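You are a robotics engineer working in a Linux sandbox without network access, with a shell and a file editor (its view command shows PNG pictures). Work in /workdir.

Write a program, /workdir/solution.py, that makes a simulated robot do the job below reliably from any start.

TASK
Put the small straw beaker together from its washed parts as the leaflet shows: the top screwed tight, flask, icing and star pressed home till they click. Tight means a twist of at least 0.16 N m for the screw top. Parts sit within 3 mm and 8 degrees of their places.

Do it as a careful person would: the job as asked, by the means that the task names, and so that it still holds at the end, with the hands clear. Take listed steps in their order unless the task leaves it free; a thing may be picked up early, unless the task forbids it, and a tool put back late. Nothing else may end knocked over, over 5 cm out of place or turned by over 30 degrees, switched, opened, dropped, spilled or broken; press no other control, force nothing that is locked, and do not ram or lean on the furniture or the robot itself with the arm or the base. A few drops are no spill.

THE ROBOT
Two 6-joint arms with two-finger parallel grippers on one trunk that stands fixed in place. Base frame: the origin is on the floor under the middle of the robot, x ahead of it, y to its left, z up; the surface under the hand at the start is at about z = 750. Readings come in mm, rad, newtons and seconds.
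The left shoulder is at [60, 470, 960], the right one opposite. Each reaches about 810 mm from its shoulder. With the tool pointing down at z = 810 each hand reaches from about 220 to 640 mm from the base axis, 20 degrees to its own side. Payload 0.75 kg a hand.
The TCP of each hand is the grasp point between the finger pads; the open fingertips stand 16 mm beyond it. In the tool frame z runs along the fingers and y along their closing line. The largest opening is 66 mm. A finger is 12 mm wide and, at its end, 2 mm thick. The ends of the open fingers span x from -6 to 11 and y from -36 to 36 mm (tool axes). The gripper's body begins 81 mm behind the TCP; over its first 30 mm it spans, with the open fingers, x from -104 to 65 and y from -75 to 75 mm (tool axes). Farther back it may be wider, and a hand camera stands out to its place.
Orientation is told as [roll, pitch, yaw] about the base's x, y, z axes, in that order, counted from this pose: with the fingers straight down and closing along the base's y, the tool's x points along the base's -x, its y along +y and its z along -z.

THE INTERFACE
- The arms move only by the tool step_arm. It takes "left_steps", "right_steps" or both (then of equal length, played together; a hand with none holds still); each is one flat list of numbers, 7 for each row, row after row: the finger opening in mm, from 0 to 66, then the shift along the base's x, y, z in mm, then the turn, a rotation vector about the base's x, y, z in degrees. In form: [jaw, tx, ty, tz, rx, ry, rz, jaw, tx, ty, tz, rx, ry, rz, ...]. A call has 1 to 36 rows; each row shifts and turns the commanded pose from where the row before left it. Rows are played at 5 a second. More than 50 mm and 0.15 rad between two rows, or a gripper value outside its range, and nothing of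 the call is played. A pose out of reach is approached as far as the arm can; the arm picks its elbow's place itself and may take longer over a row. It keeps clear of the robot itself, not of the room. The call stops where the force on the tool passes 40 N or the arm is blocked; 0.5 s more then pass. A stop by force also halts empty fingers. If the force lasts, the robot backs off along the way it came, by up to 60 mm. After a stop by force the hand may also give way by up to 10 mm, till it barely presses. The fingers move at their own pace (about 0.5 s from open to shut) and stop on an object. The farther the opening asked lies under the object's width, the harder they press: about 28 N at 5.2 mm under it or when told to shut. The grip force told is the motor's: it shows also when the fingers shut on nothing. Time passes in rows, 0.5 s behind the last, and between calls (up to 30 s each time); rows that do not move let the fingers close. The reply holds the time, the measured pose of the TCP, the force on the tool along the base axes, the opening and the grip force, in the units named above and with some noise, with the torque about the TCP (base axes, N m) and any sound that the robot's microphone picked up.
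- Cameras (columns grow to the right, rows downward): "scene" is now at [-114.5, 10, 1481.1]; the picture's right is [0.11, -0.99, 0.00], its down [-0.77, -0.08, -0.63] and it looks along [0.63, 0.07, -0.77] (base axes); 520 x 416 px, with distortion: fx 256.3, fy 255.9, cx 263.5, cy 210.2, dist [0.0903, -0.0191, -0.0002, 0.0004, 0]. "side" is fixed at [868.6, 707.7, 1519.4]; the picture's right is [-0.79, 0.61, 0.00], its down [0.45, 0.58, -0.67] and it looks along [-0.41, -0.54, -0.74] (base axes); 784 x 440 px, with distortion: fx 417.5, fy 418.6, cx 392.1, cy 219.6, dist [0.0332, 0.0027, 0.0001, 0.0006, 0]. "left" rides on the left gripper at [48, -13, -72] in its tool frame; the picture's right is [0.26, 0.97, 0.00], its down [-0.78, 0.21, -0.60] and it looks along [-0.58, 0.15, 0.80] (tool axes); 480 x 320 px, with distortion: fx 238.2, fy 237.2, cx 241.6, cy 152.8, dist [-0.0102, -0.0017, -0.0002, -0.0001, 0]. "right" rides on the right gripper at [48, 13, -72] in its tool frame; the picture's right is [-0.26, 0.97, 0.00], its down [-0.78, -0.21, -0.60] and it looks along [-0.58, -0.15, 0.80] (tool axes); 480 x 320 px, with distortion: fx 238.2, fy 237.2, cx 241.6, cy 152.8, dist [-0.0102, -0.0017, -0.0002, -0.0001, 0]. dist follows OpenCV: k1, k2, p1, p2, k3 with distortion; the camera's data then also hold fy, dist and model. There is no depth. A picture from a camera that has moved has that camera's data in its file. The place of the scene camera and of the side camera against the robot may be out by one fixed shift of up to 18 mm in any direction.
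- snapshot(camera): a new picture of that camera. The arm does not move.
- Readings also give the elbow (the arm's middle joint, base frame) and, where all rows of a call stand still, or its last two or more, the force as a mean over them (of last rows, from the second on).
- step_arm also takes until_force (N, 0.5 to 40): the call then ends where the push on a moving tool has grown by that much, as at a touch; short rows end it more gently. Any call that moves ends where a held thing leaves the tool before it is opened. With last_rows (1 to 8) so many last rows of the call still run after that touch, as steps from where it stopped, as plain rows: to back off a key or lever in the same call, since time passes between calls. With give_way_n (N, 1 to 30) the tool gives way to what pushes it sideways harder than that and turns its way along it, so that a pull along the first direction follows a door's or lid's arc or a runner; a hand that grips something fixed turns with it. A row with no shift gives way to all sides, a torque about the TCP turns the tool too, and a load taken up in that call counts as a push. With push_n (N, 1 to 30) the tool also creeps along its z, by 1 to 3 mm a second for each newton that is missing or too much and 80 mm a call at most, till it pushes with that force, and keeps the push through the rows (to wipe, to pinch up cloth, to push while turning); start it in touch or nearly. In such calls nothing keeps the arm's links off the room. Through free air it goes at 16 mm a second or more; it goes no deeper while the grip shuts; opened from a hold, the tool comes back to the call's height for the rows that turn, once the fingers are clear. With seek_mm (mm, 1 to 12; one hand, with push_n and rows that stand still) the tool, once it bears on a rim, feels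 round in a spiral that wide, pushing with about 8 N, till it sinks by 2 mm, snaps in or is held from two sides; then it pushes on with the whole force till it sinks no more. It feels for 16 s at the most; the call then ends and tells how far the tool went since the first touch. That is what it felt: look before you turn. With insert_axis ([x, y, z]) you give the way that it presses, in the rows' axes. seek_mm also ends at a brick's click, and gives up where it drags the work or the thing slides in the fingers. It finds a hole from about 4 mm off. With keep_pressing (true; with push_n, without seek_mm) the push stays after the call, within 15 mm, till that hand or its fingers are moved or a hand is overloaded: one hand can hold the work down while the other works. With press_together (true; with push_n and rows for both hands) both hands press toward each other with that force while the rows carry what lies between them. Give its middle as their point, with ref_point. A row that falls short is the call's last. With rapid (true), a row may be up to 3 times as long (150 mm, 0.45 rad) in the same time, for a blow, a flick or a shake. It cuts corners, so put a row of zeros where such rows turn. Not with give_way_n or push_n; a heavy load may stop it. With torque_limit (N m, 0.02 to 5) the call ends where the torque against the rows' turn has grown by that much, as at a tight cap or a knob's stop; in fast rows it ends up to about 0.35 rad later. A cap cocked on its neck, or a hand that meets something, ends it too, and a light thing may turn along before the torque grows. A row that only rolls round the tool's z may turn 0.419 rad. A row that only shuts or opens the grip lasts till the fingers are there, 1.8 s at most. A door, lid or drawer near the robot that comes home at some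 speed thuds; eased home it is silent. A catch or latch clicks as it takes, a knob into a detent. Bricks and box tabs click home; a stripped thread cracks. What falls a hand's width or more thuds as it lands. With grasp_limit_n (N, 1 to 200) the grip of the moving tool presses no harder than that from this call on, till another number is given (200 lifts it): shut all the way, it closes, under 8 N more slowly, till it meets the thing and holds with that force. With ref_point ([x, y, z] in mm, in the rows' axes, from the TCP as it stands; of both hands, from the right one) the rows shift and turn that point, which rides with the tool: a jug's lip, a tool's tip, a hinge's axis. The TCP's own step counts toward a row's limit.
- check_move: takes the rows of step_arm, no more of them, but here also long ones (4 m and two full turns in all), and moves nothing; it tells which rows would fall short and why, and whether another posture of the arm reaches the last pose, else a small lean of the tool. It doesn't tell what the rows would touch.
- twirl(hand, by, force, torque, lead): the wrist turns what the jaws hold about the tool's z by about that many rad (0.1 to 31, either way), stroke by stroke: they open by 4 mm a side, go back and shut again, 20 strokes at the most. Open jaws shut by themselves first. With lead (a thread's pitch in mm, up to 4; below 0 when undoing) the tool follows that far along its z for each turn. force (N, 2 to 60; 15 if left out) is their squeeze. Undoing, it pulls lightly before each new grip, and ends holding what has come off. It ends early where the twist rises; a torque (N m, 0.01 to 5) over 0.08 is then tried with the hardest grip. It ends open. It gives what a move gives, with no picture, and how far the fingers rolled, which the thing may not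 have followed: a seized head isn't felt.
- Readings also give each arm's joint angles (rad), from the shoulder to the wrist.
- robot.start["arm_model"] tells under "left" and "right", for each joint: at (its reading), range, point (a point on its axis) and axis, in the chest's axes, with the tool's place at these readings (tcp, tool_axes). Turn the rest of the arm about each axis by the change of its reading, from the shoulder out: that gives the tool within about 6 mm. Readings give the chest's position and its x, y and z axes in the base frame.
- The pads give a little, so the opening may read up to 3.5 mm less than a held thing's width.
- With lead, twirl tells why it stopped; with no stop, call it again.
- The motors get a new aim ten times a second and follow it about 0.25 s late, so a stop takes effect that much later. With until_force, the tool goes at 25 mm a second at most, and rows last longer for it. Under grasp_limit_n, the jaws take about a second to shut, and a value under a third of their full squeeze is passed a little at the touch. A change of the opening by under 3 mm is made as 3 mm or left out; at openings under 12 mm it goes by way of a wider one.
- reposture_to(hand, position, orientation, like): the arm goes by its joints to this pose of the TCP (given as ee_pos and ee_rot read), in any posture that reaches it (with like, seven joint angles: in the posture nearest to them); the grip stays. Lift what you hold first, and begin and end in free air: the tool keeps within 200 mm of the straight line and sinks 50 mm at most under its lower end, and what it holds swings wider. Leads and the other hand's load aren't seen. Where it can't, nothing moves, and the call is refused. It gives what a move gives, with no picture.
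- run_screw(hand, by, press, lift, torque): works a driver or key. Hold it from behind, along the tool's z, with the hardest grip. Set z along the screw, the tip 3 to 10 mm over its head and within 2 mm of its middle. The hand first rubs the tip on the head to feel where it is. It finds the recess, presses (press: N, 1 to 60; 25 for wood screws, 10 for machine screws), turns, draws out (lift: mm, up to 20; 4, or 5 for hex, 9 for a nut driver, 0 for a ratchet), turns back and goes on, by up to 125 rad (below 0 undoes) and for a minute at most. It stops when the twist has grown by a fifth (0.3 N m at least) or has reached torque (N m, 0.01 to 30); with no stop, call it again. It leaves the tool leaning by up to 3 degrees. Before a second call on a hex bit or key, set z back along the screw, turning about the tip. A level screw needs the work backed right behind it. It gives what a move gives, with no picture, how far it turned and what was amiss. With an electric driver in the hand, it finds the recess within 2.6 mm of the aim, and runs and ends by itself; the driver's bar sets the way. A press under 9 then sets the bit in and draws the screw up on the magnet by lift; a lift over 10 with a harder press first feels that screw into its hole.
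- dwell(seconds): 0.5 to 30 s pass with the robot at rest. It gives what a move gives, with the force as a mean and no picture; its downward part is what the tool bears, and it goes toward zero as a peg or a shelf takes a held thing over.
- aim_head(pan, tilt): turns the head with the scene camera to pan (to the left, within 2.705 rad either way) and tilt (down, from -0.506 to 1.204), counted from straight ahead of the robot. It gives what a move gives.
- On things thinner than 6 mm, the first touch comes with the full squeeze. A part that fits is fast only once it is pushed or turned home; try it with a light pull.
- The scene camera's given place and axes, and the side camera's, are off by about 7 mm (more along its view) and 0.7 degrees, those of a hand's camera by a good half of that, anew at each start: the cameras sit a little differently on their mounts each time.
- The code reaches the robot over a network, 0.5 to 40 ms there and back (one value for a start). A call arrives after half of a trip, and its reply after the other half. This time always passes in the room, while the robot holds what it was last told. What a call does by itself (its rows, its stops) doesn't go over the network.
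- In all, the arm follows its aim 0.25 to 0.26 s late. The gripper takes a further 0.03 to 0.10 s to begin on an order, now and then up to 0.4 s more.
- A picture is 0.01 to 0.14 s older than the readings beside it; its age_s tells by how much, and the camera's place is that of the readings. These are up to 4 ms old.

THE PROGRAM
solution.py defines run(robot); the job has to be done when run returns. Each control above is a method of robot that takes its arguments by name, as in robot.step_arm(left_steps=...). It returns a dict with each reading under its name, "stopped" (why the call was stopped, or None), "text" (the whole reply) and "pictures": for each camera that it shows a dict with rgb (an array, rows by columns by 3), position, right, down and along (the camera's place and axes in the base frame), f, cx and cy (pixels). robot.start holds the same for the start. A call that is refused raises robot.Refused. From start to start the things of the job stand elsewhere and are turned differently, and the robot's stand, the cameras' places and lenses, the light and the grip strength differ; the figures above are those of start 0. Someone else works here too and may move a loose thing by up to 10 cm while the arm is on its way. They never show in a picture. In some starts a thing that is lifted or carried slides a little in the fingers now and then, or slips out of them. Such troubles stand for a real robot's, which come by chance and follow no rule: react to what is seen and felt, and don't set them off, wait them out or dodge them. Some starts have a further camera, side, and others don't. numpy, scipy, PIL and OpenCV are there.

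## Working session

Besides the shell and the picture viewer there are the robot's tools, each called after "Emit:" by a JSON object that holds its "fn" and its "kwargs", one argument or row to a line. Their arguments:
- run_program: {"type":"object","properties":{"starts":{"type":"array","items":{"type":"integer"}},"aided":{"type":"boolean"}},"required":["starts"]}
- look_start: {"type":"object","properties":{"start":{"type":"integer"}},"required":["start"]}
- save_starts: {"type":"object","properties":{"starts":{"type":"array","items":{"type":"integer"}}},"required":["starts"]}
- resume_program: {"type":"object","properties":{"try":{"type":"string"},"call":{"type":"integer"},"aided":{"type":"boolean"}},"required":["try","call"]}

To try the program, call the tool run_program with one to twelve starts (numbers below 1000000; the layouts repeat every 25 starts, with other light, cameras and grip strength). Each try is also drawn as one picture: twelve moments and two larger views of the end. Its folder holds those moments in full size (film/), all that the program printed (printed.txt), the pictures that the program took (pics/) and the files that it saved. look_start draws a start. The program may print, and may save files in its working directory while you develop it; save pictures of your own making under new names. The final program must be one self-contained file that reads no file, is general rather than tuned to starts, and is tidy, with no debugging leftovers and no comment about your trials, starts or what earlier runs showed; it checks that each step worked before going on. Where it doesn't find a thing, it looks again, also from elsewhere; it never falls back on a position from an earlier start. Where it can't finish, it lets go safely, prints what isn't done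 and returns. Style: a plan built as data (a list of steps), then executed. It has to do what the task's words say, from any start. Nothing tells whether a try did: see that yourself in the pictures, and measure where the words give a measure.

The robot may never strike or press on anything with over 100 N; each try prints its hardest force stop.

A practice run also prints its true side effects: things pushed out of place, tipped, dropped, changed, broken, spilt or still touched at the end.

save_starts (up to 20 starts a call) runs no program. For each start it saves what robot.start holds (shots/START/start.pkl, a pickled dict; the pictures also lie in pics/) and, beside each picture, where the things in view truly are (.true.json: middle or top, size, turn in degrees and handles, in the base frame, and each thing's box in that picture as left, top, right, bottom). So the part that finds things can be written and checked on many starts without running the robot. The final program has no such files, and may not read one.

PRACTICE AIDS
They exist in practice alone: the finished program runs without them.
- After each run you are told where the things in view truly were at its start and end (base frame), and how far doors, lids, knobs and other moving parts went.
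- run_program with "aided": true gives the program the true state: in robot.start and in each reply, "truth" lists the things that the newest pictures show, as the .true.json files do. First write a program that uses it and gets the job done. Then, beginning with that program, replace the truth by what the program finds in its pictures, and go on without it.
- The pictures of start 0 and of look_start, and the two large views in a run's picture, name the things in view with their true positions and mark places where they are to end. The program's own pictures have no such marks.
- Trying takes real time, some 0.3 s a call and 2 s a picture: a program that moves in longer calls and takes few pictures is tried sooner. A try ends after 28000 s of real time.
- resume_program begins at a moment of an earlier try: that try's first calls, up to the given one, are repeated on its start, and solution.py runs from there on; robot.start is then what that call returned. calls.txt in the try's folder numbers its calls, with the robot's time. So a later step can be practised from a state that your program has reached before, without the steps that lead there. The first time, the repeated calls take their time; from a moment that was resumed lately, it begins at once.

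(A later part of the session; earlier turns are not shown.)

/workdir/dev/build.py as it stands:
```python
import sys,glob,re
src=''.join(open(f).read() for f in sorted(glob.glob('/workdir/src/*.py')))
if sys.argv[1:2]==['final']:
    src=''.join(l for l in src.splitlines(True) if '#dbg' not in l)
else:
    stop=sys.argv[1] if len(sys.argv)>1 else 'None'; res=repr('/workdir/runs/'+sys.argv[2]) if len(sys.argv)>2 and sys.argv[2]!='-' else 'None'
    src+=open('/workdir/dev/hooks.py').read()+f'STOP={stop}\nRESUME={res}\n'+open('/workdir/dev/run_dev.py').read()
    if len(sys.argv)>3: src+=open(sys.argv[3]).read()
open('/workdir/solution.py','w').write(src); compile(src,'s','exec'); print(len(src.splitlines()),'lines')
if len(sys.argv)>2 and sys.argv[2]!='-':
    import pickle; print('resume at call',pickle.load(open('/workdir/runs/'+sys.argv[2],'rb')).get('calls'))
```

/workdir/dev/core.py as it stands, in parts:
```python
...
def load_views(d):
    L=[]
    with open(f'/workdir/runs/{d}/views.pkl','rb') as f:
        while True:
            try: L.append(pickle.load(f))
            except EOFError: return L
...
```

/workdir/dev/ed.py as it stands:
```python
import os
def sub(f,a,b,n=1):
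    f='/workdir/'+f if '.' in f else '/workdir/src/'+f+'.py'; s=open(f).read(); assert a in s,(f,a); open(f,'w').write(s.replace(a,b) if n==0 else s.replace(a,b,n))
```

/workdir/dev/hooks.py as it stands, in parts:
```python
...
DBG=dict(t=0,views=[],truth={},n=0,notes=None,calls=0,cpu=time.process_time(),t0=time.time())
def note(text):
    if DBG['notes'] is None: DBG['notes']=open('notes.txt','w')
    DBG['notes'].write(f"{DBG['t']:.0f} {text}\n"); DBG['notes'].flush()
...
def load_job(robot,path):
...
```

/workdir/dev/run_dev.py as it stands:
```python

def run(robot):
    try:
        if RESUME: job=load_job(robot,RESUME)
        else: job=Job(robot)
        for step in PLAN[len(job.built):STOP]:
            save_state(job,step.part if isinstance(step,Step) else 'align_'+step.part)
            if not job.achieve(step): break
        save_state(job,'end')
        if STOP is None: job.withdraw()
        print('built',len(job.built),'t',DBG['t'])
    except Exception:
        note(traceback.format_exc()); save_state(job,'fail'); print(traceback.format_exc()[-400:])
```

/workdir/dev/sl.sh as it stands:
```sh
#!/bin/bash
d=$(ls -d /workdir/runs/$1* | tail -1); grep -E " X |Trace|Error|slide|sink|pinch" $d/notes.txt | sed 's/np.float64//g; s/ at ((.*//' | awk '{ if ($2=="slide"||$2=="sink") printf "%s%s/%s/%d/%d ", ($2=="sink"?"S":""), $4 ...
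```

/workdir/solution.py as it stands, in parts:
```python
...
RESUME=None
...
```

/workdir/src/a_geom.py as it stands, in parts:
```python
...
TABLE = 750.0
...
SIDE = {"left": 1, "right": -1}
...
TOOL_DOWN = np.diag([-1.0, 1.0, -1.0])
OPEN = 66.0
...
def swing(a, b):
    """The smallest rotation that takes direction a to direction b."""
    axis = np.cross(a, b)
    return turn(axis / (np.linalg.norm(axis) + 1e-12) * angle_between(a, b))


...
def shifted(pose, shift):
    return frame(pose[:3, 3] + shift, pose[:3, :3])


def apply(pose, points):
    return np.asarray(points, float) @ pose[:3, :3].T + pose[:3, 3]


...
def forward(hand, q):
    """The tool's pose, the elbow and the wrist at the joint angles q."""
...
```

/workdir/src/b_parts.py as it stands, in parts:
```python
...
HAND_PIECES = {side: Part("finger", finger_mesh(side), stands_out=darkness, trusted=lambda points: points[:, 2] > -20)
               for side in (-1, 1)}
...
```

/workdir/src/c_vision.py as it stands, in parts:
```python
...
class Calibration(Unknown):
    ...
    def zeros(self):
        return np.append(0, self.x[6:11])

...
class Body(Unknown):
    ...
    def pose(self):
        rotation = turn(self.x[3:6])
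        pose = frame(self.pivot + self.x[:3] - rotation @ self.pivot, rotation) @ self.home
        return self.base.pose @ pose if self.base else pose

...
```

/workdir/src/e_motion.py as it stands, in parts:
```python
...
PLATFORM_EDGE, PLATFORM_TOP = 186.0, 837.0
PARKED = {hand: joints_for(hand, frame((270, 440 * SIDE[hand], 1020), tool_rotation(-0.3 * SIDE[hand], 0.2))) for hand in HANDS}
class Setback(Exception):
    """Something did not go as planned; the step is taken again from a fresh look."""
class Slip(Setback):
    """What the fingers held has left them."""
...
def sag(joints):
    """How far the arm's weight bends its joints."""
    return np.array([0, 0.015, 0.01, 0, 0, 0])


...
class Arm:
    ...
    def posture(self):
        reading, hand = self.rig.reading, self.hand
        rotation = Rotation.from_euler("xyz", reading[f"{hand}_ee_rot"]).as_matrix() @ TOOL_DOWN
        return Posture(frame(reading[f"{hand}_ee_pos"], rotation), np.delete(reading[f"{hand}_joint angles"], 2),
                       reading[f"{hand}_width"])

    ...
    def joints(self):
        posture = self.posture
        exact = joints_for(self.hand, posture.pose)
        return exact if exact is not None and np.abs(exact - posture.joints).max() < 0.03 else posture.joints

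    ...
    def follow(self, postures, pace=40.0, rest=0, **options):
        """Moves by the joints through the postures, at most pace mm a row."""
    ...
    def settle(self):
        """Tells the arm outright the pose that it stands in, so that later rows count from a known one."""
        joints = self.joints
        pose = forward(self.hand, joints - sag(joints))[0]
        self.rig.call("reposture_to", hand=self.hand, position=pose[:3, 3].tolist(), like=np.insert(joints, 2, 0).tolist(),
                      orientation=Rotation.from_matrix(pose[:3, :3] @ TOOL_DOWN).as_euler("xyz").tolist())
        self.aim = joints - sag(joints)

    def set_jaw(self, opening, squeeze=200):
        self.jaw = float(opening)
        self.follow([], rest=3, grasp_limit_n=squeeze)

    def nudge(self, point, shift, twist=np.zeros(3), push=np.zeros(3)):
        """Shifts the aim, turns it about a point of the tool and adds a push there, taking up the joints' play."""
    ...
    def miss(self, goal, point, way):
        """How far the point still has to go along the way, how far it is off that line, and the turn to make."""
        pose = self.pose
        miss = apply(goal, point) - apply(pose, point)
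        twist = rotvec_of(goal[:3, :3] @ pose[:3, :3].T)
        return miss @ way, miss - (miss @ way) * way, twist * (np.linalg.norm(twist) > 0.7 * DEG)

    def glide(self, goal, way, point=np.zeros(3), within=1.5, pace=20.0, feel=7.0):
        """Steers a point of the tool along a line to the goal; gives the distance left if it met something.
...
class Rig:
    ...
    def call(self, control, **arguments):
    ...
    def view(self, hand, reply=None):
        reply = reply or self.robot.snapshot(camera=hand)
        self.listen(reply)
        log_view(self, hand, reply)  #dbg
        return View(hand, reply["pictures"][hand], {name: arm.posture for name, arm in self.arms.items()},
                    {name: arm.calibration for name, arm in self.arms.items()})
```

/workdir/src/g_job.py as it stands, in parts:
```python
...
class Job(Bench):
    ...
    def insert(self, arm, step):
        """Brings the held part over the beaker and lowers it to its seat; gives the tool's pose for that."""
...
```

```bash
cd /workdir; cp -r src dev/bak/src_054; cat > dev/e1.py <<'E'
from ed import sub
sub('e_motion','''def strain(joints):''','''class Shortfall(Setback):
    """The arm did not get to where it was told to go."""


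def strain(joints):''')
sub('e_motion','''def headroom(points):
    """How high the lowest of the points is over the table or the robot's platform."""
    over_platform = np.maximum(points[:, 2] - PLATFORM_TOP, points[:, 0] - PLATFORM_EDGE)
    return min(points[:, 2].min() - TABLE, over_platform.min())
''','''def platform_gap(points):
    return np.maximum(points[:, 2] - PLATFORM_TOP, points[:, 0] - PLATFORM_EDGE).min()


def headroom(points):
    """How high the lowest of the points is over the table or the robot's platform."""
    return min(points[:, 2].min() - TABLE, platform_gap(points))
''')
sub('e_motion','''                raise Slip(message, self) if "left the tool" in message else Setback(message)
''','''                raise Slip(message, self) if "left the tool" in message else Setback(message)
            if "out of reach" in reply["text"] or first + 36 >= len(rows) and np.abs(self.joints - self.aim).max() > 0.25:
                self.settle()
                raise Shortfall(f"the {self.hand} arm fell short")
''')
sub('e_motion','''            self.nudge(point, 0.5 * aside, 0.4 * twist, -3 * Z)
            added += 3
''','''            try:
                self.nudge(point, 0.5 * aside, 0.4 * twist, -3 * Z)
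            except Shortfall:
                return
            added += 3
''')
sub('f_grasp','''                options.append((cost + max(strain(low), strain(high)), tool @ hold.pose, low, high))
''','''                cramped = (max(28 - platform_gap(apply(tool, HAND_PIECES[0].mesh.vertices)), 0) / 10) ** 2
                options.append((cost + cramped + max(strain(low), strain(high)), tool @ hold.pose, low, high))
''')
E
cd dev; python e1.py; cd ..; ls runs/054_start229/*.pkl; grep -n "twirl" runs/054_start229/calls.txt | cut -c1-250; cat dev/x_*.py | head -40; ls dev
```

```text
runs/054_start229/joints.pkl
runs/054_start229/state_align_collar.pkl
runs/054_start229/state_align_loop.pkl
runs/054_start229/state_band.pkl
runs/054_start229/state_boot.pkl
runs/054_start229/state_collar.pkl
runs/054_start229/state_end.pkl
runs/054_start229/state_flask.pkl
runs/054_start229/state_icing.pkl
runs/054_start229/state_loop.pkl
runs/054_start229/state_seal.pkl
runs/054_start229/state_setback565.pkl
runs/054_start229/state_sieve.pkl
runs/054_start229/state_star.pkl
runs/054_start229/state_straw.pkl
runs/054_start229/state_surveyed.pkl
runs/054_start229/state_top.pkl
runs/054_start229/views.pkl
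508:508 647.3 s twirl
542:542 703.3 s twirl
595:595 808.8 s twirl
608:608 832.5 s twirl

def run(robot):
  try:
    job=load_job(robot,RESUME); arm=job.arms[0]; pad=np.array([3.4,0,12.])
    def find():
        b=job.things['band']=job.things['band'].anew(LOOSE); job.measure([job.rig.view('left')],[b]); return frame(b.pose[:3,3]*[1,1,0]+750*Z)
    def st(tag):
        peek(job,'left',tag); note(f"{tag} w {arm.posture.width} F {job.rig.reading['left_gripper_force']} truth {DBG['truth']['band']}")
    R=tool_rotation(20*DEG,10*DEG)
    def tool_at(P,closing,depth): return frame(P[:3,3]+(31.6-depth)*Z+closing*R[:,1]-R@[3.4,0,17.8],R)
    job.travel(arm,arm.solve(shifted(tool_at(job.things['band'].pose,0,14),60*Z)))
    for jaw in (55,51,46):
        T=tool_at(find(),0,16); arm.jaw=66; arm.glide(shifted(T,25*Z),-Z,pad,within=1); arm.glide(T,-Z,pad,pace=6)
        arm.set_jaw(jaw); st(f'shut{jaw}'); arm.glide(shifted(T,12*Z),Z,pad,within=5); st(f'up{jaw}'); arm.glide(T,-Z,pad,within=3); arm.set_jaw(66); arm.glide(shifted(T,60*Z),Z,pad,within=5)
    T=tool_at(find(),28.5,6); arm.set_jaw(16); arm.glide(shifted(T,20*Z),-Z,pad,within=1); arm.glide(T,-Z,pad,pace=6)
    arm.set_jaw(0,8); st('wall'); arm.glide(shifted(T,25*Z),Z,pad,within=5); st('wallup'); arm.set_jaw(0,30); st('wallhard')
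  except Exception: note(traceback.format_exc())

def run(robot):
  try:
    rig=Rig(robot); rnd=np.random.default_rng(1)
    for h,P,R in (('left',(300,50,930),tool_rotation(-1,.2)),('right',(560,-330,930),tool_rotation(.3,.1))):
        arm=rig.arms[h]
        if h=='right': rig.arms['left'].follow([PARKED['left']])
        rig.call('reposture_to',hand=h,position=list(P),orientation=Rotation.from_matrix(R@TOOL_DOWN.T).as_euler('xyz').tolist())
        q0=arm.aim=joints_for(h,frame(P,R)); d=np.zeros(6); sg=np.ones(6)
        for k in range(60):
            sg=np.where(rnd.random(6)<.12,-sg,sg); sg=np.where(abs(d)>.04,-np.sign(d),sg)
            d=d+sg*rnd.uniform(.001,.007,6)*[1,1,1,2,2,2]; arm.follow([q0+d],pace=50)
  except Exception: note(traceback.format_exc())

def run(robot):
    job=load_job(robot,RESUME); arm=job.arms[0]; job.park(job.arms[1]); rows=[]; room=Room(job.clouds())
    for roll,lean in ((0,0),(0,45),(0,55),(0,70),(0,90),(45,60),(-45,60),(90,50),(90,80),(135,50),(-135,50),(180,45),(180,65)):
        try:
            arm.jaw=48; opts=[]
            for yaw,x,y in itertools.product(range(-180,180,15),(420,500,580,660),(560,630,700)):
                R=tool_rotation(yaw*DEG,lean*DEG)@turn(roll*DEG*Z); model=(hand_corners(48)@-R[2]).max(); tool=frame((x,y,TABLE+model),R)
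                s=max(strain(arm.solve(shifted(tool,h*Z))) for h in (-30,30))
                if s<np.inf: opts.append((s,yaw,x,y,tool))
all.sh
an8.py
an8b.py
an9.py
bak
build.py
c1.py
core.py
cover.py
crop.py
ct1.py
dt.py
e1.py
ed.py
exp8.py
exp9.py
fing.py
fitboard.py
fitkin.py
fitshape.py
fk2.py
fk3.py
fk4.py
hooks.py
k.sh
kin0.py
lag.py
lib0.py
m.sh
mont.py
n.sh
off.py
plantest.py
pt.sh
run_dev.py
sd.py
shapes.py
sl.sh
sv.py
t1.py
t10.py
t11.py
t12.py
t13.py
t2.py
t3.py
t4.py
t5.py
t6.py
t7.py
t8.py
t9.py
top.py
tri.py
truth.py
v1.py
v2.py
x_band.py
x_fric.py
x_hull.py
x_seal.py
x_sieve.py
x_survey.py
x_yaw.py
zoom.py
```

```bash
cd /workdir; sed -n 500,509p runs/054_start229/calls.txt; cat > dev/x_screw.py <<'E'

def run(robot):
  try:
    job=load_job(robot,RESUME); holder,turner=job.arms; holder.aim=holder.joints; holder.jaw=0; turner.jaw=OPEN
    def st(tag):
        job.rig.view('left'); t=DBG['truth']
        note(f"{tag} miss {np.round(turner.miss(tool,np.zeros(3),-Z)[0],1)} {turner.miss(tool,np.zeros(3),-Z)[1].round(1)} w {turner.posture.width} q6 {turner.joints[5]:.3f} aim {turner.aim[5]:.3f} F {turner.force} T {job.rig.reading['right_wrist_torque']} Tl {job.rig.reading['left_wrist_torque']} top {t['top']['centre']} yaw {t['top']['yaw']} flask {t['flask']['centre']} {t['flask']['yaw']}")
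    tool=turner.pose; tool[:3,:3]=swing(tool[:3,2],-Z)@tool[:3,:3]
    turner.settle(); st('start')
    def recentre():
        tool[:3,:3]=swing(turner.pose[:3,2],-Z)@turner.pose[:3,:3]
        turner.glide(shifted(tool,8*Z),Z,within=3,pace=8,feel=20); turner.glide(tool,-Z,within=0.8,pace=6)
    for k in range(3):
        recentre(); st('centred')
        job.rig.call('twirl',hand='right',by=1.5,force=20,torque=0.3,lead=3); turner.aim=turner.joints; st('twirled')
        turner.set_jaw(OPEN); turner.settle()
    roll=-SIDE['right']*np.eye(6)[5]
    for k in range(4):
        start=turner.aim.copy(); start[5]=-2.6*roll[5]; turner.jaw=OPEN; turner.follow([start],rest=1); recentre(); st('back')
        turner.set_jaw(0,6); st('shut')
        try:
            for part in range(4):
                turner.follow([turner.aim+1.3*roll],torque_limit=0.1); st('rolled')
        except Setback as e:
            note(f'stop {e}'); st('stopped'); break
        turner.set_jaw(OPEN)
    turner.set_jaw(OPEN); turner.settle()
    start=turner.aim.copy(); start[5]=-1.0*roll[5]; turner.follow([start],rest=1); recentre(); turner.set_jaw(0); st('hard')
    for k in range(70):
        turner.follow([turner.aim+0.02*roll],rest=2); T=job.rig.reading['right_wrist_torque'][2]
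        note(f"step {k} q6 {turner.joints[5]:.3f} lag {turner.aim[5]-turner.joints[5]:.3f} T {T} Tl {job.rig.reading['left_wrist_torque'][2]}")
        if k%8==7: st('slow')
        if abs(T)>0.4: break
    st('tight'); turner.set_jaw(OPEN); turner.settle(); recentre()
    job.rig.call('twirl',hand='right',by=1.0,force=20,torque=0.3,lead=3); turner.aim=turner.joints; st('twirled')
  except Exception: note(traceback.format_exc())
E
python dev/build.py None 054_start229/state_top.pkl dev/x_screw.py
```

```text
500 593.0 s step_arm
501 593.7 s step_arm
502 594.5 s step_arm
503 595.2 s step_arm
504 595.9 s step_arm
505 596.6 s step_arm
506 597.3 s step_arm
507 598.0 s step_arm
508 647.3 s twirl
509 648.4 s step_arm
2505 lines
resume at call 415
```

Emit:
{"fn": "resume_program", "kwargs": {
  "try": "054_start229",
  "call": 507,
  "aided": true
}}

```text
start 229: the program ran to its end; ended at 614 s after 17 calls; force stops 0; side effects: sip flask is still touched; picture: runs/056_start229/film.png
truly, at the start (base frame, mm): striped boot middle [416.0, 204.0, 767.0], turned -57.0 degrees; grip band middle [271.0, 310.0, 766.0], turned -5.0 degrees; handle collar middle [620.0, -186.0, 782.0], turned 87.0 degrees; fruit sieve middle [399.0, 396.0, 801.0], turned 165.0 degrees; seal ring middle [392.0, -51.0, 774.0], turned -91.0 degrees; straw middle [474.0, -242.0, 828.0], turned -91.0 degrees; carrying loop middle [390.0, -145.0, 774.0], turned -91.0 degrees; small flask middle [320.0, 563.0, 776.0], turned 79.0 degrees; screw top middle [308.0, 133.0, 770.0], turned 26.0 degrees; icing dome middle [454.0, 482.0, 759.0], turned 176.0 degrees; small star cap middle [432.0, 65.0, 757.0], turned -24.0 degrees; drying board middle [430.0, -147.0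, 791.0], turned -91.0 degrees
truly, at the end (base frame, mm): striped boot middle [293.0, 21.0, 768.0], turned -73.0 degrees; grip band middle [293.0, 21.0, 801.0], turned 38.0 degrees; handle collar middle [293.0, 22.0, 837.0], turned -178.0 degrees; fruit sieve middle [293.0, 22.0, 845.0], turned 118.0 degrees; seal ring middle [293.0, 23.0, 894.0], turned -92.0 degrees; straw middle [473.0, -241.0, 828.0], turned -90.0 degrees; carrying loop middle [389.0, -145.0, 774.0], turned -90.0 degrees; small flask middle [293.0, 22.0, 822.0], turned 53.0 degrees; screw top middle [293.0, 22.0, 898.0], turned -72.0 degrees; icing dome middle [454.0, 482.0, 759.0], turned 176.0 degrees; small star cap middle [432.0, 65.0, 757.0], turned -24.0 degrees; drying board middle [429.0, -146.0, 791.0], turned -90.0 degrees; leaflet middle [686.0, 237.0, 883.0], turned -88.0 degrees
```

```bash
cd /workdir; ls runs | tail -3; grep -v glide runs/056_start229/notes.txt | sed 's/np.float64//g; s/array//g; s/  */ /g' | cut -c1-260 | head -60; cat runs/056_start229/printed.txt | tail
```

```text
054_start230
054_start239
056_start229
599 start miss 0.2 [0.1 0.1 0. ] w 65.7 q6 0.028 aim 0.028 F [0.4 0.4 0. ] T [-0.02, 0.05, 0.0] Tl [-0.06, 0.05, -0.01] top [292.0, 22.0, 899.0] yaw 14.0 flask [292.0, 22.0, 822.0] 53.0
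606 centred miss -3.1 [0.4 0.1 0. ] w 65.7 q6 0.029 aim 0.027 F [-2. -3.6 0.4] T [0.04, -0.03, 0.0] Tl [-0.05, 0.06, -0.04] top [292.0, 22.0, 899.0] yaw 14.0 flask [292.0, 22.0, 822.0] 53.0
613 >> fingers rolled: 1.501
613 >> strokes: 2
613 twirled miss -4.6 [-0.4 1.3 0. ] w 66.0 q6 1.517 aim 1.517 F [ 0.1 -0.3 -1.1] T [-0.03, 0.02, 0.03] Tl [0.02, 0.01, -0.06] top [293.0, 22.0, 898.0] yaw -72.0 flask [293.0, 22.0, 822.0] 53.0
614 Traceback (most recent call last):
 File "solution.py", line 1287, in call
 self.reading = getattr(self.robot, control)(**arguments)
 ~~~~~~~~~~~~~~~~~~~~~~~~~~~~^^^^^^^^^^^^^
 ~~~~~~~~~~~~^^
Refused: it found no way there; nothing moved

The above exception was the direct cause of the following exception:

Traceback (most recent call last):
 File "solution.py", line 2485, in run
 turner.set_jaw(OPEN); turner.settle()
 ~~~~~~~~~~~~~^^
 File "solution.py", line 1139, in settle
 self.rig.call("reposture_to", hand=self.hand, position=pose[:3, 3].tolist(), like=np.insert(joints, 2, 0).tolist(),
 ~~~~~~~~~~~~~^^^^^^^^^^^^^^^^^^^^^^^^^^^^^^^^^^^^^^^^^^^^^^^^^^^^^^^^^^^^^^^^^^^^^^^^^^^^^^^^^^^^^^^^^^^^^^^^^^^^^^
 File "solution.py", line 1291, in call
 raise Setback(f"{control} was refused: {refusal}") from refusal
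<run_path>.Setback: reposture_to was refused: it found no way there; nothing moved
```

```bash
cd /workdir; cat > dev/e1.py <<'E'
from ed import sub
sub('e_motion','''        self.steadying = False

    @property
    def posture''','''        self.steadying = self.astray = False

    @property
    def posture''')
sub('e_motion','''            reply = self.rig.call("step_arm", **steps, **options)
            if reply["stopped"]:''','''            reply = self.rig.call("step_arm", **steps, **options)
            if reply is None or "out of reach" in reply["text"]:
                self.aim, self.astray = before if len(rows) == 1 else self.joints - sag(self.joints), True
                raise Shortfall(f"the {self.hand} arm fell short")
            if reply["stopped"]:''')
sub('e_motion','''            if "out of reach" in reply["text"] or first + 36 >= len(rows) and np.abs(self.joints - self.aim).max() > 0.25:
                self.settle()
                raise Shortfall(f"the {self.hand} arm fell short")
''','''        if np.abs(self.joints - self.aim).max() > 0.25:
            self.aim, self.astray = self.joints - sag(self.joints), True
            raise Shortfall(f"the {self.hand} arm is not where it was sent")
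''')
sub('e_motion','''        poses = [forward(self.hand, self.aim)[0]]
''','''        before, poses = self.aim, [forward(self.hand, self.aim)[0]]
''')
sub('e_motion','''        self.rig.call("reposture_to", hand=self.hand, position=pose[:3, 3].tolist(), like=np.insert(joints, 2, 0).tolist(),
                      orientation=Rotation.from_matrix(pose[:3, :3] @ TOOL_DOWN).as_euler("xyz").tolist())
        self.aim = joints - sag(joints)
''','''        self.astray = not self.rig.call(
            "reposture_to", hand=self.hand, position=pose[:3, 3].tolist(), like=np.insert(joints, 2, 0).tolist(),
            orientation=Rotation.from_matrix(pose[:3, :3] @ TOOL_DOWN).as_euler("xyz").tolist())
        self.aim = self.aim if self.astray else joints - sag(joints)
''')
sub('e_motion','''    def call(self, control, **arguments):
        try:
            self.reading = getattr(self.robot, control)(**arguments)
        except self.robot.Refused as refusal:
            for arm in self.arms.values():
                arm.aim = arm.joints
            raise Setback(f"{control} was refused: {refusal}") from refusal
''','''    def call(self, control, **arguments):
        """The reply to a control; None if it was refused."""
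        try:
            self.reading = getattr(self.robot, control)(**arguments)
        except self.robot.Refused as refusal:
            print(f"{control} was refused: {refusal}")
            note(f"REFUSED {control}: {refusal}")  #dbg
            return None
''')
sub('g_job','''        other, parking = self.other(arm), goal is PARKED[arm.hand]
''','''        if arm.astray:
            arm.settle()
        other, parking = self.other(arm), goal is PARKED[arm.hand]
''')
E
cd dev; python e1.py; cd ..; sed -i 's/turner.set_jaw(OPEN); turner.settle()/turner.set_jaw(OPEN)/' dev/x_screw.py; sed -i 's/for k in range(3):/for k in range(4):/' dev/x_screw.py; python dev/build.py None 054_start229/state_top.pkl dev/x_screw.py
```

```text
2512 lines
resume at call 415
```

Emit:
{"fn": "resume_program", "kwargs": {
  "try": "054_start229",
  "call": 507,
  "aided": true
}}

```text
start 229: the program ran to its end; ended at 851 s after 197 calls; force stops 0; side effects: sip flask is still touched; picture: runs/057_start229/film.png
truly, at the start (base frame, mm): striped boot middle [416.0, 204.0, 767.0], turned -57.0 degrees; grip band middle [271.0, 310.0, 766.0], turned -5.0 degrees; handle collar middle [620.0, -186.0, 782.0], turned 87.0 degrees; fruit sieve middle [399.0, 396.0, 801.0], turned 165.0 degrees; seal ring middle [392.0, -51.0, 774.0], turned -91.0 degrees; straw middle [474.0, -242.0, 828.0], turned -91.0 degrees; carrying loop middle [390.0, -145.0, 774.0], turned -91.0 degrees; small flask middle [320.0, 563.0, 776.0], turned 79.0 degrees; screw top middle [308.0, 133.0, 770.0], turned 26.0 degrees; icing dome middle [454.0, 482.0, 759.0], turned 176.0 degrees; small star cap middle [432.0, 65.0, 757.0], turned -24.0 degrees; drying board middle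 [430.0, -147.0, 791.0], turned -91.0 degrees
truly, at the end (base frame, mm): striped boot middle [290.0, 22.0, 768.0], turned -73.0 degrees; grip band middle [290.0, 21.0, 801.0], turned 38.0 degrees; handle collar middle [290.0, 23.0, 837.0], turned 147.0 degrees; fruit sieve middle [289.0, 22.0, 845.0], turned 114.0 degrees; straw middle [473.0, -241.0, 828.0], turned -90.0 degrees; carrying loop middle [389.0, -145.0, 774.0], turned -90.0 degrees; small flask middle [290.0, 22.0, 822.0], turned 50.0 degrees; screw top middle [290.0, 23.0, 893.0], turned -54.0 degrees; icing dome middle [454.0, 482.0, 759.0], turned 176.0 degrees; small star cap middle [432.0, 65.0, 757.0], turned -24.0 degrees; drying board middle [429.0, -146.0, 791.0], turned -90.0 degrees; leaflet middle [686.0, 237.0, 883.0], turned -88.0 degrees
```

```bash
cd /workdir; d=$(ls -d runs/* | tail -1); echo $d; grep -v glide $d/notes.txt | sed 's/np.float64//g; s/array//g; s/  */ /g; s/ flask .*//' | cut -c1-230 | head -120
```

```text
runs/057_start229
599 start miss 0.2 [0.1 0.1 0. ] w 65.7 q6 0.028 aim 0.028 F [0.4 0.4 0. ] T [-0.02, 0.05, 0.0] Tl [-0.06, 0.05, -0.01] top [292.0, 22.0, 899.0] yaw 14.0
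605 centred miss -3.0 [0.3 0.4 0. ] w 65.7 q6 0.028 aim 0.026 F [2. 4.3 0.2] T [-0.05, 0.03, -0.02] Tl [0.0, 0.05, 0.0] top [292.0, 22.0, 899.0] yaw 14.0
612 >> fingers rolled: 1.501
612 >> strokes: 2
612 twirled miss -3.7 [1.3 2.8 0. ] w 66.0 q6 1.524 aim 1.524 F [ 0.3 -1.1 -0.2] T [-0.01, 0.05, 0.03] Tl [-0.01, 0.04, -0.02] top [292.0, 21.0, 898.0] yaw -72.0
619 centred miss 0.4 [-0. 0.1 0. ] w 66.0 q6 1.528 aim 1.530 F [1.8 1.2 0.7] T [-0.01, 0.04, 0.02] Tl [0.05, 0.04, -0.07] top [292.0, 21.0, 898.0] yaw -72.0
632 >> fingers rolled: 1.501
632 >> strokes: 2
632 twirled miss -4.2 [0.5 0.9 0. ] w 65.5 q6 1.973 aim 1.973 F [1.2 3.4 0.2] T [-0.02, 0.06, 0.05] Tl [0.06, 0.01, -0.02] top [293.0, 22.0, 898.0] yaw -157.0
637 centred miss -1.8 [0.1 0.6 0. ] w 65.5 q6 1.974 aim 1.974 F [ 1.2 2.6 -0.5] T [-0.02, 0.02, 0.0] Tl [0.03, -0.02, -0.02] top [292.0, 21.0, 897.0] yaw -157.0
650 >> fingers rolled: 1.501
650 >> strokes: 2
650 twirled miss -2.9 [2.4 2.2 0. ] w 66.0 q6 2.418 aim 2.418 F [-1. -1.5 -0.4] T [0.01, 0.02, 0.03] Tl [-0.02, 0.04, 0.0] top [291.0, 20.0, 897.0] yaw 118.0
655 centred miss -2.0 [0.6 0.2 0. ] w 66.0 q6 2.417 aim 2.422 F [2.2 4.5 0. ] T [-0.03, 0.0, 0.02] Tl [-0.02, 0.03, 0.0] top [291.0, 21.0, 897.0] yaw 118.0
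683 >> fingers rolled: 1.501
683 >> strokes: 2
683 twirled miss -13.4 [4.9 2.9 0. ] w 65.7 q6 1.829 aim 1.829 F [-1.3 -4.3 -0.2] T [0.01, -0.02, -0.01] Tl [-0.12, 0.07, 0.02] top [290.0, 20.0, 896.0] yaw 33.0
705 back miss -1.7 [ 0.3 -0.4 0. ] w 65.8 q6 -2.548 aim -2.570 F [-0.3 1.6 1.1] T [-0.03, 0.06, -0.01] Tl [-0.02, 0.17, -0.05] top [286.0, 20.0, 897.0] yaw 14.0
707 shut miss -3.7 [ 0.5 -0.3 0. ] w 53.2 q6 -2.548 aim -2.570 F [0.2 0.8 0.4] T [0.02, -0.06, -0.02] Tl [0.12, 0.17, -0.05] top [286.0, 20.0, 896.0] yaw 14.0
711 rolled miss -3.4 [-2. 4.2 0. ] w 53.0 q6 -1.276 aim -1.270 F [-3. -8.9 0.7] T [0.1, -0.18, 0.08] Tl [0.03, 0.33, 0.01] top [290.0, 25.0, 896.0] yaw -60.0
714 rolled miss -5.1 [1.3 1.4 0. ] w 53.7 q6 0.013 aim 0.030 F [-1.1 -2.4 3.5] T [-0.09, -0.14, 0.07] Tl [0.08, 0.44, -0.03] top [295.0, 29.0, 896.0] yaw -137.0
716 rolled miss -6.9 [ 5. -3.5 0. ] w 54.0 q6 1.319 aim 1.330 F [0.5 5.3 1.3] T [0.03, 0.02, 0.05] Tl [0.06, 0.03, -0.11] top [294.0, 26.0, 895.0] yaw 147.0
718 rolled miss -6.6 [ 4.6 -1.7 0. ] w 53.2 q6 2.640 aim 2.630 F [-0.2 2.1 -0.1] T [0.03, 0.06, 0.09] Tl [0.13, -0.04, -0.02] top [289.0, 19.0, 894.0] yaw 72.0
735 back miss -0.4 [ 0. -0.1 0. ] w 66.0 q6 -2.573 aim -2.592 F [0.9 0.9 0.3] T [-0.01, -0.01, 0.03] Tl [-0.05, 0.01, -0.04] top [289.0, 20.0, 894.0] yaw 72.0
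737 shut miss -1.7 [1.1 1.4 0. ] w 54.1 q6 -2.575 aim -2.592 F [-0.9 -3.1 0.3] T [0.02, 0.03, -0.05] Tl [-0.04, 0.03, 0.04] top [289.0, 20.0, 894.0] yaw 72.0
740 >> stopped in row 8 (right hand): the torque grew by the amount asked; the commanded pose is now the measured one
740 stop the right arm was stopped: stopped in row 8 (right hand): the torque grew by the amount asked; the commanded pose is now the measured one
740 stopped miss -2.6 [-1.8 2.9 0. ] w 53.4 q6 -1.842 aim -1.842 F [-0.6 -1.7 -0.8] T [0.09, 0.0, -0.19] Tl [0.0, -0.05, 0.08] top [289.0, 22.0, 893.0] yaw 27.0
750 hard miss 0.2 [ 1.9 -0.2 0. ] w 53.8 q6 -1.007 aim -1.011 F [-0.6 1.6 1.2] T [0.01, -0.03, 0.05] Tl [0.03, 0.12, -0.07] top [292.0, 23.0, 893.0] yaw 27.0
752 step 0 q6 -1.000 lag 0.009 T 0.21 Tl -0.21
753 step 1 q6 -0.986 lag 0.014 T 0.29 Tl -0.22
754 step 2 q6 -0.962 lag 0.010 T 0.25 Tl -0.27
755 step 3 q6 -0.948 lag 0.017 T 0.25 Tl -0.2
756 step 4 q6 -0.925 lag 0.013 T 0.29 Tl -0.26
757 step 5 q6 -0.897 lag 0.006 T 0.04 Tl -0.04
758 step 6 q6 -0.882 lag 0.010 T 0.1 Tl -0.05
759 step 7 q6 -0.859 lag 0.008 T 0.01 Tl -0.04
759 slow miss 0.3 [ 1.7 -0.5 0. ] w 53.8 q6 -0.859 aim -0.851 F [-3.3 -3.6 0.3] T [0.19, -0.16, 0.01] Tl [0.0, 0.14, -0.04] top [292.0, 24.0, 893.0] yaw 18.0
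760 step 8 q6 -0.839 lag 0.007 T 0.05 Tl -0.09
762 step 9 q6 -0.822 lag 0.011 T 0.09 Tl -0.04
763 step 10 q6 -0.802 lag 0.010 T 0.07 Tl -0.03
764 step 11 q6 -0.783 lag 0.011 T 0.07 Tl -0.06
765 step 12 q6 -0.757 lag 0.005 T 0.05 Tl -0.08
766 step 13 q6 -0.737 lag 0.006 T 0.09 Tl -0.01
767 step 14 q6 -0.719 lag 0.008 T 0.04 Tl -0.05
768 step 15 q6 -0.699 lag 0.007 T 0.09 Tl 0.0
768 slow miss 0.1 [ 1.5 -0.6 0. ] w 53.8 q6 -0.699 aim -0.691 F [-0.6 1.3 2.2] T [0.01, -0.09, 0.09] Tl [0.06, 0.12, 0.0] top [292.0, 24.0, 893.0] yaw 9.0
770 step 16 q6 -0.677 lag 0.006 T 0.05 Tl -0.01
771 step 17 q6 -0.659 lag 0.007 T 0.06 Tl -0.04
772 step 18 q6 -0.641 lag 0.009 T 0.05 Tl -0.05
773 step 19 q6 -0.620 lag 0.008 T 0.07 Tl -0.05
774 step 20 q6 -0.601 lag 0.009 T 0.08 Tl -0.01
775 step 21 q6 -0.576 lag 0.005 T 0.06 Tl -0.04
776 step 22 q6 -0.564 lag 0.013 T 0.07 Tl -0.04
777 step 23 q6 -0.538 lag 0.006 T 0.07 Tl -0.04
777 slow miss 0.1 [ 2. -0.3 0. ] w 53.8 q6 -0.538 aim -0.531 F [-1.7 -2.5 0.2] T [0.18, -0.2, 0.07] Tl [0.0, 0.19, -0.04] top [292.0, 23.0, 893.0] yaw 0.0
778 step 24 q6 -0.519 lag 0.007 T 0.08 Tl -0.03
780 step 25 q6 -0.501 lag 0.009 T 0.07 Tl -0.01
781 step 26 q6 -0.477 lag 0.006 T 0.09 Tl -0.04
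782 step 27 q6 -0.459 lag 0.007 T 0.06 Tl -0.01
783 step 28 q6 -0.442 lag 0.011 T 0.09 Tl 0.01
784 step 29 q6 -0.423 lag 0.011 T 0.07 Tl -0.02
785 step 30 q6 -0.402 lag 0.011 T 0.08 Tl -0.01
786 step 31 q6 -0.382 lag 0.011 T 0.09 Tl 0.0
786 slow miss -0.1 [ 1.9 -0.3 0. ] w 53.8 q6 -0.382 aim -0.371 F [-2.2 -1.5 0.1] T [0.05, -0.13, 0.09] Tl [0.03, 0.09, 0.0] top [292.0, 23.0, 893.0] yaw -9.0
787 step 32 q6 -0.358 lag 0.007 T 0.03 Tl -0.03
788 step 33 q6 -0.335 lag 0.003 T 0.05 Tl -0.02
790 step 34 q6 -0.321 lag 0.009 T 0.05 Tl -0.02
791 step 35 q6 -0.294 lag 0.002 T 0.06 Tl -0.02
792 step 36 q6 -0.281 lag 0.010 T 0.05 Tl 0.0
793 step 37 q6 -0.259 lag 0.007 T 0.07 Tl -0.05
794 step 38 q6 -0.237 lag 0.006 T 0.07 Tl -0.02
795 step 39 q6 -0.225 lag 0.013 T 0.07 Tl -0.05
795 slow miss -0.2 [ 2. -0.6 0. ] w 53.8 q6 -0.225 aim -0.211 F [-1.5 -0.3 1. ] T [-0.04, -0.05, 0.07] Tl [0.01, 0.06, -0.05] top [292.0, 24.0, 893.0] yaw -18.0
796 step 40 q6 -0.202 lag 0.010 T 0.08 Tl -0.04
798 step 41 q6 -0.177 lag 0.005 T 0.04 Tl 0.01
799 step 42 q6 -0.165 lag 0.013 T 0.05 Tl -0.02
800 step 43 q6 -0.144 lag 0.013 T 0.06 Tl -0.06
801 step 44 q6 -0.125 lag 0.013 T 0.08 Tl -0.02
802 step 45 q6 -0.098 lag 0.007 T 0.05 Tl -0.01
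803 step 46 q6 -0.084 lag 0.012 T 0.04 Tl 0.03
804 step 47 q6 -0.060 lag 0.008 T 0.06 Tl 0.0
804 slow miss -0.6 [ 1.6 -0.7 0. ] w 53.8 q6 -0.060 aim -0.051 F [-0.3 2.2 3.5] T [-0.05, 0.28, 0.06] Tl [-0.03, -0.1, 0.0] top [292.0, 24.0, 893.0] yaw -27.0
805 step 48 q6 -0.044 lag 0.012 T 0.05 Tl -0.02
807 step 49 q6 -0.017 lag 0.006 T 0.06 Tl -0.05
808 step 50 q6 -0.003 lag 0.012 T 0.05 Tl -0.02
809 step 51 q6 0.018 lag 0.010 T 0.05 Tl 0.0
810 step 52 q6 0.038 lag 0.010 T 0.06 Tl -0.01
811 step 53 q6 0.058 lag 0.011 T 0.07 Tl 0.05
812 step 54 q6 0.071 lag 0.017 T 0.1 Tl 0.03
813 step 55 q6 0.094 lag 0.015 T 0.04 Tl -0.03
813 slow miss -0.6 [ 1.3 -0.7 0. ] w 53.8 q6 0.094 aim 0.109 F [0.5 1.8 4.2] T [-0.02, 0.27, 0.04] Tl [-0.03, -0.07, -0.03] top [292.0, 24.0, 893.0] yaw -36.0
814 step 56 q6 0.116 lag 0.012 T 0.12 Tl -0.05
816 step 57 q6 0.139 lag 0.009 T 0.07 Tl -0.02
817 step 58 q6 0.153 lag 0.015 T 0.06 Tl -0.02
818 step 59 q6 0.178 lag 0.011 T 0.04 Tl -0.05
819 step 60 q6 0.195 lag 0.014 T 0.11 Tl -0.07
820 step 61 q6 0.216 lag 0.012 T 0.15 Tl -0.12
821 step 62 q6 0.235 lag 0.013 T 0.15 Tl -0.15
822 step 63 q6 0.251 lag 0.017 T 0.15 Tl -0.13
822 slow miss -0.7 [ 1.9 -0.4 0. ] w 53.8 q6 0.251 aim 0.269 F [-0.5 1.6 1.8] T [0.01, 0.0, 0.15] Tl [0.07, -0.01, -0.13] top [291.0, 23.0, 893.0] yaw -43.0
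824 step 64 q6 0.266 lag 0.023 T 0.17 Tl -0.15
825 step 65 q6 0.291 lag 0.018 T 0.24 Tl -0.18
826 step 66 q6 0.310 lag 0.019 T 0.25 Tl -0.17
827 step 67 q6 0.329 lag 0.020 T 0.25 Tl -0.2
828 step 68 q6 0.344 lag 0.024 T 0.3 Tl -0.21
829 step 69 q6 0.368 lag 0.020 T 0.31 Tl -0.24
829 tight miss -0.8 [ 1.9 -0.7 0. ] w 53.8 q6 0.368 aim 0.389 F [0. 1.9 6.8] T [-0.08, 0.19, 0.31] Tl [-0.04, 0.05, -0.24] top [291.0, 24.0, 893.0] yaw -49.0
851 >> fingers rolled: 0.0
851 >> strokes: 2
851 >> stopped: the twist at the wrist rose to the torque asked for
851 twirled miss -1.3 [-0.5 -0.7 0. ] w 66.0 q6 0.625 aim 0.625 F [-2.4 -3. 0. ] T [0.04, 0.0, -0.05] Tl [0.03, -0.02, 0.02] top [290.0, 23.0, 893.0] yaw -54.0
```

```bash
cd /workdir/dev; cat > t10.py <<'E'
from core import *
V=load_views('057_start229')
for h,P,r,t in V:
    print(round(r['t']),' | '.join(f"{n} {t[n]['centre'][2]} y{t[n]['yaw']} t{t[n]['tilt']}" for n in ('top','collar','flask','sieve','seal','band') if n in t), r['left_width'])
print(V[-1][3]['top'])
E
python t10.py; cd ..; ls runs/057_start229/pics | head -40
```

```text
599 top 899.0 y14.0 t0 | collar 837.0 y-178.0 t0 | flask 822.0 y53.0 t0 | sieve 845.0 y118.0 t0 | seal 894.0 y-93.0 t0 | band 801.0 y38.0 t0 50.3
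605 top 899.0 y14.0 t0 | collar 837.0 y-178.0 t0 | flask 822.0 y53.0 t0 | sieve 845.0 y118.0 t0 | seal 894.0 y-93.0 t0 | band 801.0 y38.0 t0 50.3
612 top 898.0 y-72.0 t0 | collar 837.0 y-178.0 t0 | flask 822.0 y53.0 t0 | sieve 845.0 y118.0 t0 | seal 894.0 y-93.0 t0 | band 801.0 y38.0 t0 50.3
619 top 898.0 y-72.0 t0 | collar 837.0 y-178.0 t0 | flask 822.0 y53.0 t0 | sieve 845.0 y118.0 t0 | seal 894.0 y-93.0 t0 | band 801.0 y38.0 t0 50.3
632 top 898.0 y-157.0 t0 | collar 837.0 y-178.0 t0 | flask 822.0 y53.0 t0 | sieve 845.0 y118.0 t0 | seal 894.0 y-93.0 t0 | band 801.0 y38.0 t0 50.3
637 top 897.0 y-157.0 t0 | collar 837.0 y-178.0 t0 | flask 822.0 y53.0 t0 | sieve 845.0 y118.0 t0 | seal 894.0 y-93.0 t0 | band 801.0 y38.0 t0 50.3
650 top 897.0 y118.0 t0 | collar 837.0 y-178.0 t0 | flask 822.0 y52.0 t0 | sieve 845.0 y118.0 t0 | seal 894.0 y-93.0 t0 | band 801.0 y38.0 t0 50.2
655 top 897.0 y118.0 t0 | collar 837.0 y-178.0 t0 | flask 822.0 y52.0 t0 | sieve 845.0 y118.0 t0 | seal 894.0 y-93.0 t0 | band 801.0 y38.0 t0 50.2
683 top 896.0 y33.0 t0 | collar 837.0 y149.0 t0 | flask 822.0 y52.0 t0 | sieve 845.0 y118.0 t0 | seal 894.0 y-93.0 t0 | band 801.0 y38.0 t0 50.2
705 top 897.0 y14.0 t1 | collar 838.0 y149.0 t1 | flask 823.0 y52.0 t1 | sieve 846.0 y118.0 t1 | seal 894.0 y-93.0 t0 | band 802.0 y39.0 t1 50.2
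707 top 896.0 y14.0 t1 | collar 838.0 y149.0 t1 | flask 823.0 y52.0 t1 | sieve 846.0 y118.0 t1 | seal 894.0 y-93.0 t0 | band 802.0 y39.0 t1 50.2
711 top 896.0 y-60.0 t2 | collar 838.0 y149.0 t2 | flask 823.0 y52.0 t2 | sieve 846.0 y118.0 t2 | seal 894.0 y-93.0 t0 | band 802.0 y39.0 t2 50.2
714 top 896.0 y-137.0 t4 | collar 839.0 y149.0 t4 | flask 824.0 y52.0 t4 | sieve 847.0 y118.0 t4 | seal 894.0 y-93.0 t0 | band 803.0 y41.0 t4 50.1
716 top 895.0 y147.0 t3 | collar 838.0 y149.0 t3 | flask 824.0 y52.0 t3 | sieve 846.0 y118.0 t3 | seal 894.0 y-93.0 t0 | band 803.0 y41.0 t3 50.1
718 top 894.0 y72.0 t2 | collar 838.0 y148.0 t2 | flask 823.0 y52.0 t2 | sieve 846.0 y118.0 t2 | seal 894.0 y-93.0 t0 | band 802.0 y40.0 t2 50.1
735 top 894.0 y72.0 t1 | collar 838.0 y148.0 t1 | flask 823.0 y52.0 t1 | sieve 846.0 y117.0 t1 | seal 894.0 y-93.0 t0 | band 802.0 y40.0 t1 50.1
737 top 894.0 y72.0 t1 | collar 838.0 y148.0 t1 | flask 823.0 y52.0 t1 | sieve 846.0 y117.0 t1 | seal 894.0 y-93.0 t0 | band 802.0 y40.0 t1 50.1
740 top 893.0 y27.0 t1 | collar 837.0 y148.0 t1 | flask 823.0 y51.0 t1 | sieve 845.0 y117.0 t1 | seal 894.0 y-93.0 t0 | band 801.0 y40.0 t1 50.1
750 top 893.0 y27.0 t1 | collar 837.0 y148.0 t1 | flask 823.0 y51.0 t1 | sieve 845.0 y117.0 t1 | seal 894.0 y-93.0 t0 | band 802.0 y40.0 t1 50.1
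759 top 893.0 y18.0 t1 | collar 838.0 y148.0 t1 | flask 823.0 y51.0 t1 | sieve 846.0 y117.0 t1 | seal 894.0 y-93.0 t0 | band 802.0 y40.0 t1 50.1
768 top 893.0 y9.0 t1 | collar 837.0 y148.0 t1 | flask 823.0 y52.0 t1 | sieve 845.0 y117.0 t1 | seal 894.0 y-93.0 t0 | band 802.0 y40.0 t1 50.1
777 top 893.0 y0.0 t1 | collar 837.0 y148.0 t1 | flask 823.0 y51.0 t1 | sieve 846.0 y117.0 t1 | seal 894.0 y-93.0 t0 | band 802.0 y40.0 t1 50.1
786 top 893.0 y-9.0 t1 | collar 837.0 y148.0 t1 | flask 823.0 y51.0 t1 | sieve 845.0 y117.0 t1 | seal 894.0 y-93.0 t0 | band 801.0 y40.0 t1 50.1
795 top 893.0 y-18.0 t1 | collar 837.0 y148.0 t1 | flask 823.0 y51.0 t1 | sieve 845.0 y117.0 t1 | seal 894.0 y-93.0 t0 | band 801.0 y40.0 t1 50.1
804 top 893.0 y-27.0 t1 | collar 837.0 y148.0 t1 | flask 822.0 y51.0 t1 | sieve 845.0 y117.0 t1 | seal 894.0 y-93.0 t0 | band 801.0 y40.0 t1 50.1
813 top 893.0 y-36.0 t1 | collar 837.0 y148.0 t1 | flask 822.0 y51.0 t1 | sieve 845.0 y117.0 t1 | seal 894.0 y-93.0 t0 | band 801.0 y40.0 t1 50.1
822 top 893.0 y-43.0 t1 | collar 837.0 y147.0 t1 | flask 823.0 y50.0 t1 | sieve 845.0 y114.0 t1 | seal 894.0 y-93.0 t0 | band 801.0 y38.0 t1 50.1
829 top 893.0 y-49.0 t1 | collar 837.0 y147.0 t1 | flask 823.0 y50.0 t1 | sieve 845.0 y114.0 t1 | seal 894.0 y-93.0 t0 | band 801.0 y38.0 t1 50.1
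851 top 893.0 y-54.0 t0 | collar 837.0 y147.0 t0 | flask 822.0 y50.0 t0 | sieve 845.0 y114.0 t0 | seal 894.0 y-93.0 t0 | band 801.0 y38.0 t0 50.1
{'name': 'screw top', 'centre': [290.0, 23.0, 893.0], 'size': [55.0, 55.0, 40.0], 'yaw': -54.0, 'tilt': 0, 'foot_top_z': [873.0, 912.0]}
552_left.json
552_left.png
562_left.json
562_left.png
564_left.json
564_left.png
573_left.json
573_left.png
576_left.json
576_left.png
584_left.json
584_left.png
586_left.json
586_left.png
593_left.json
593_left.png
596_left.json
596_left.png
617_left.json
617_left.png
619_left.json
619_left.png
621_left.json
621_left.png
623_left.json
623_left.png
625_left.json
625_left.png
627_left.json
627_left.png
640_left.json
640_left.png
642_left.json
642_left.png
644_left.json
644_left.png
656_left.json
656_left.png
666_left.json
666_left.png
```

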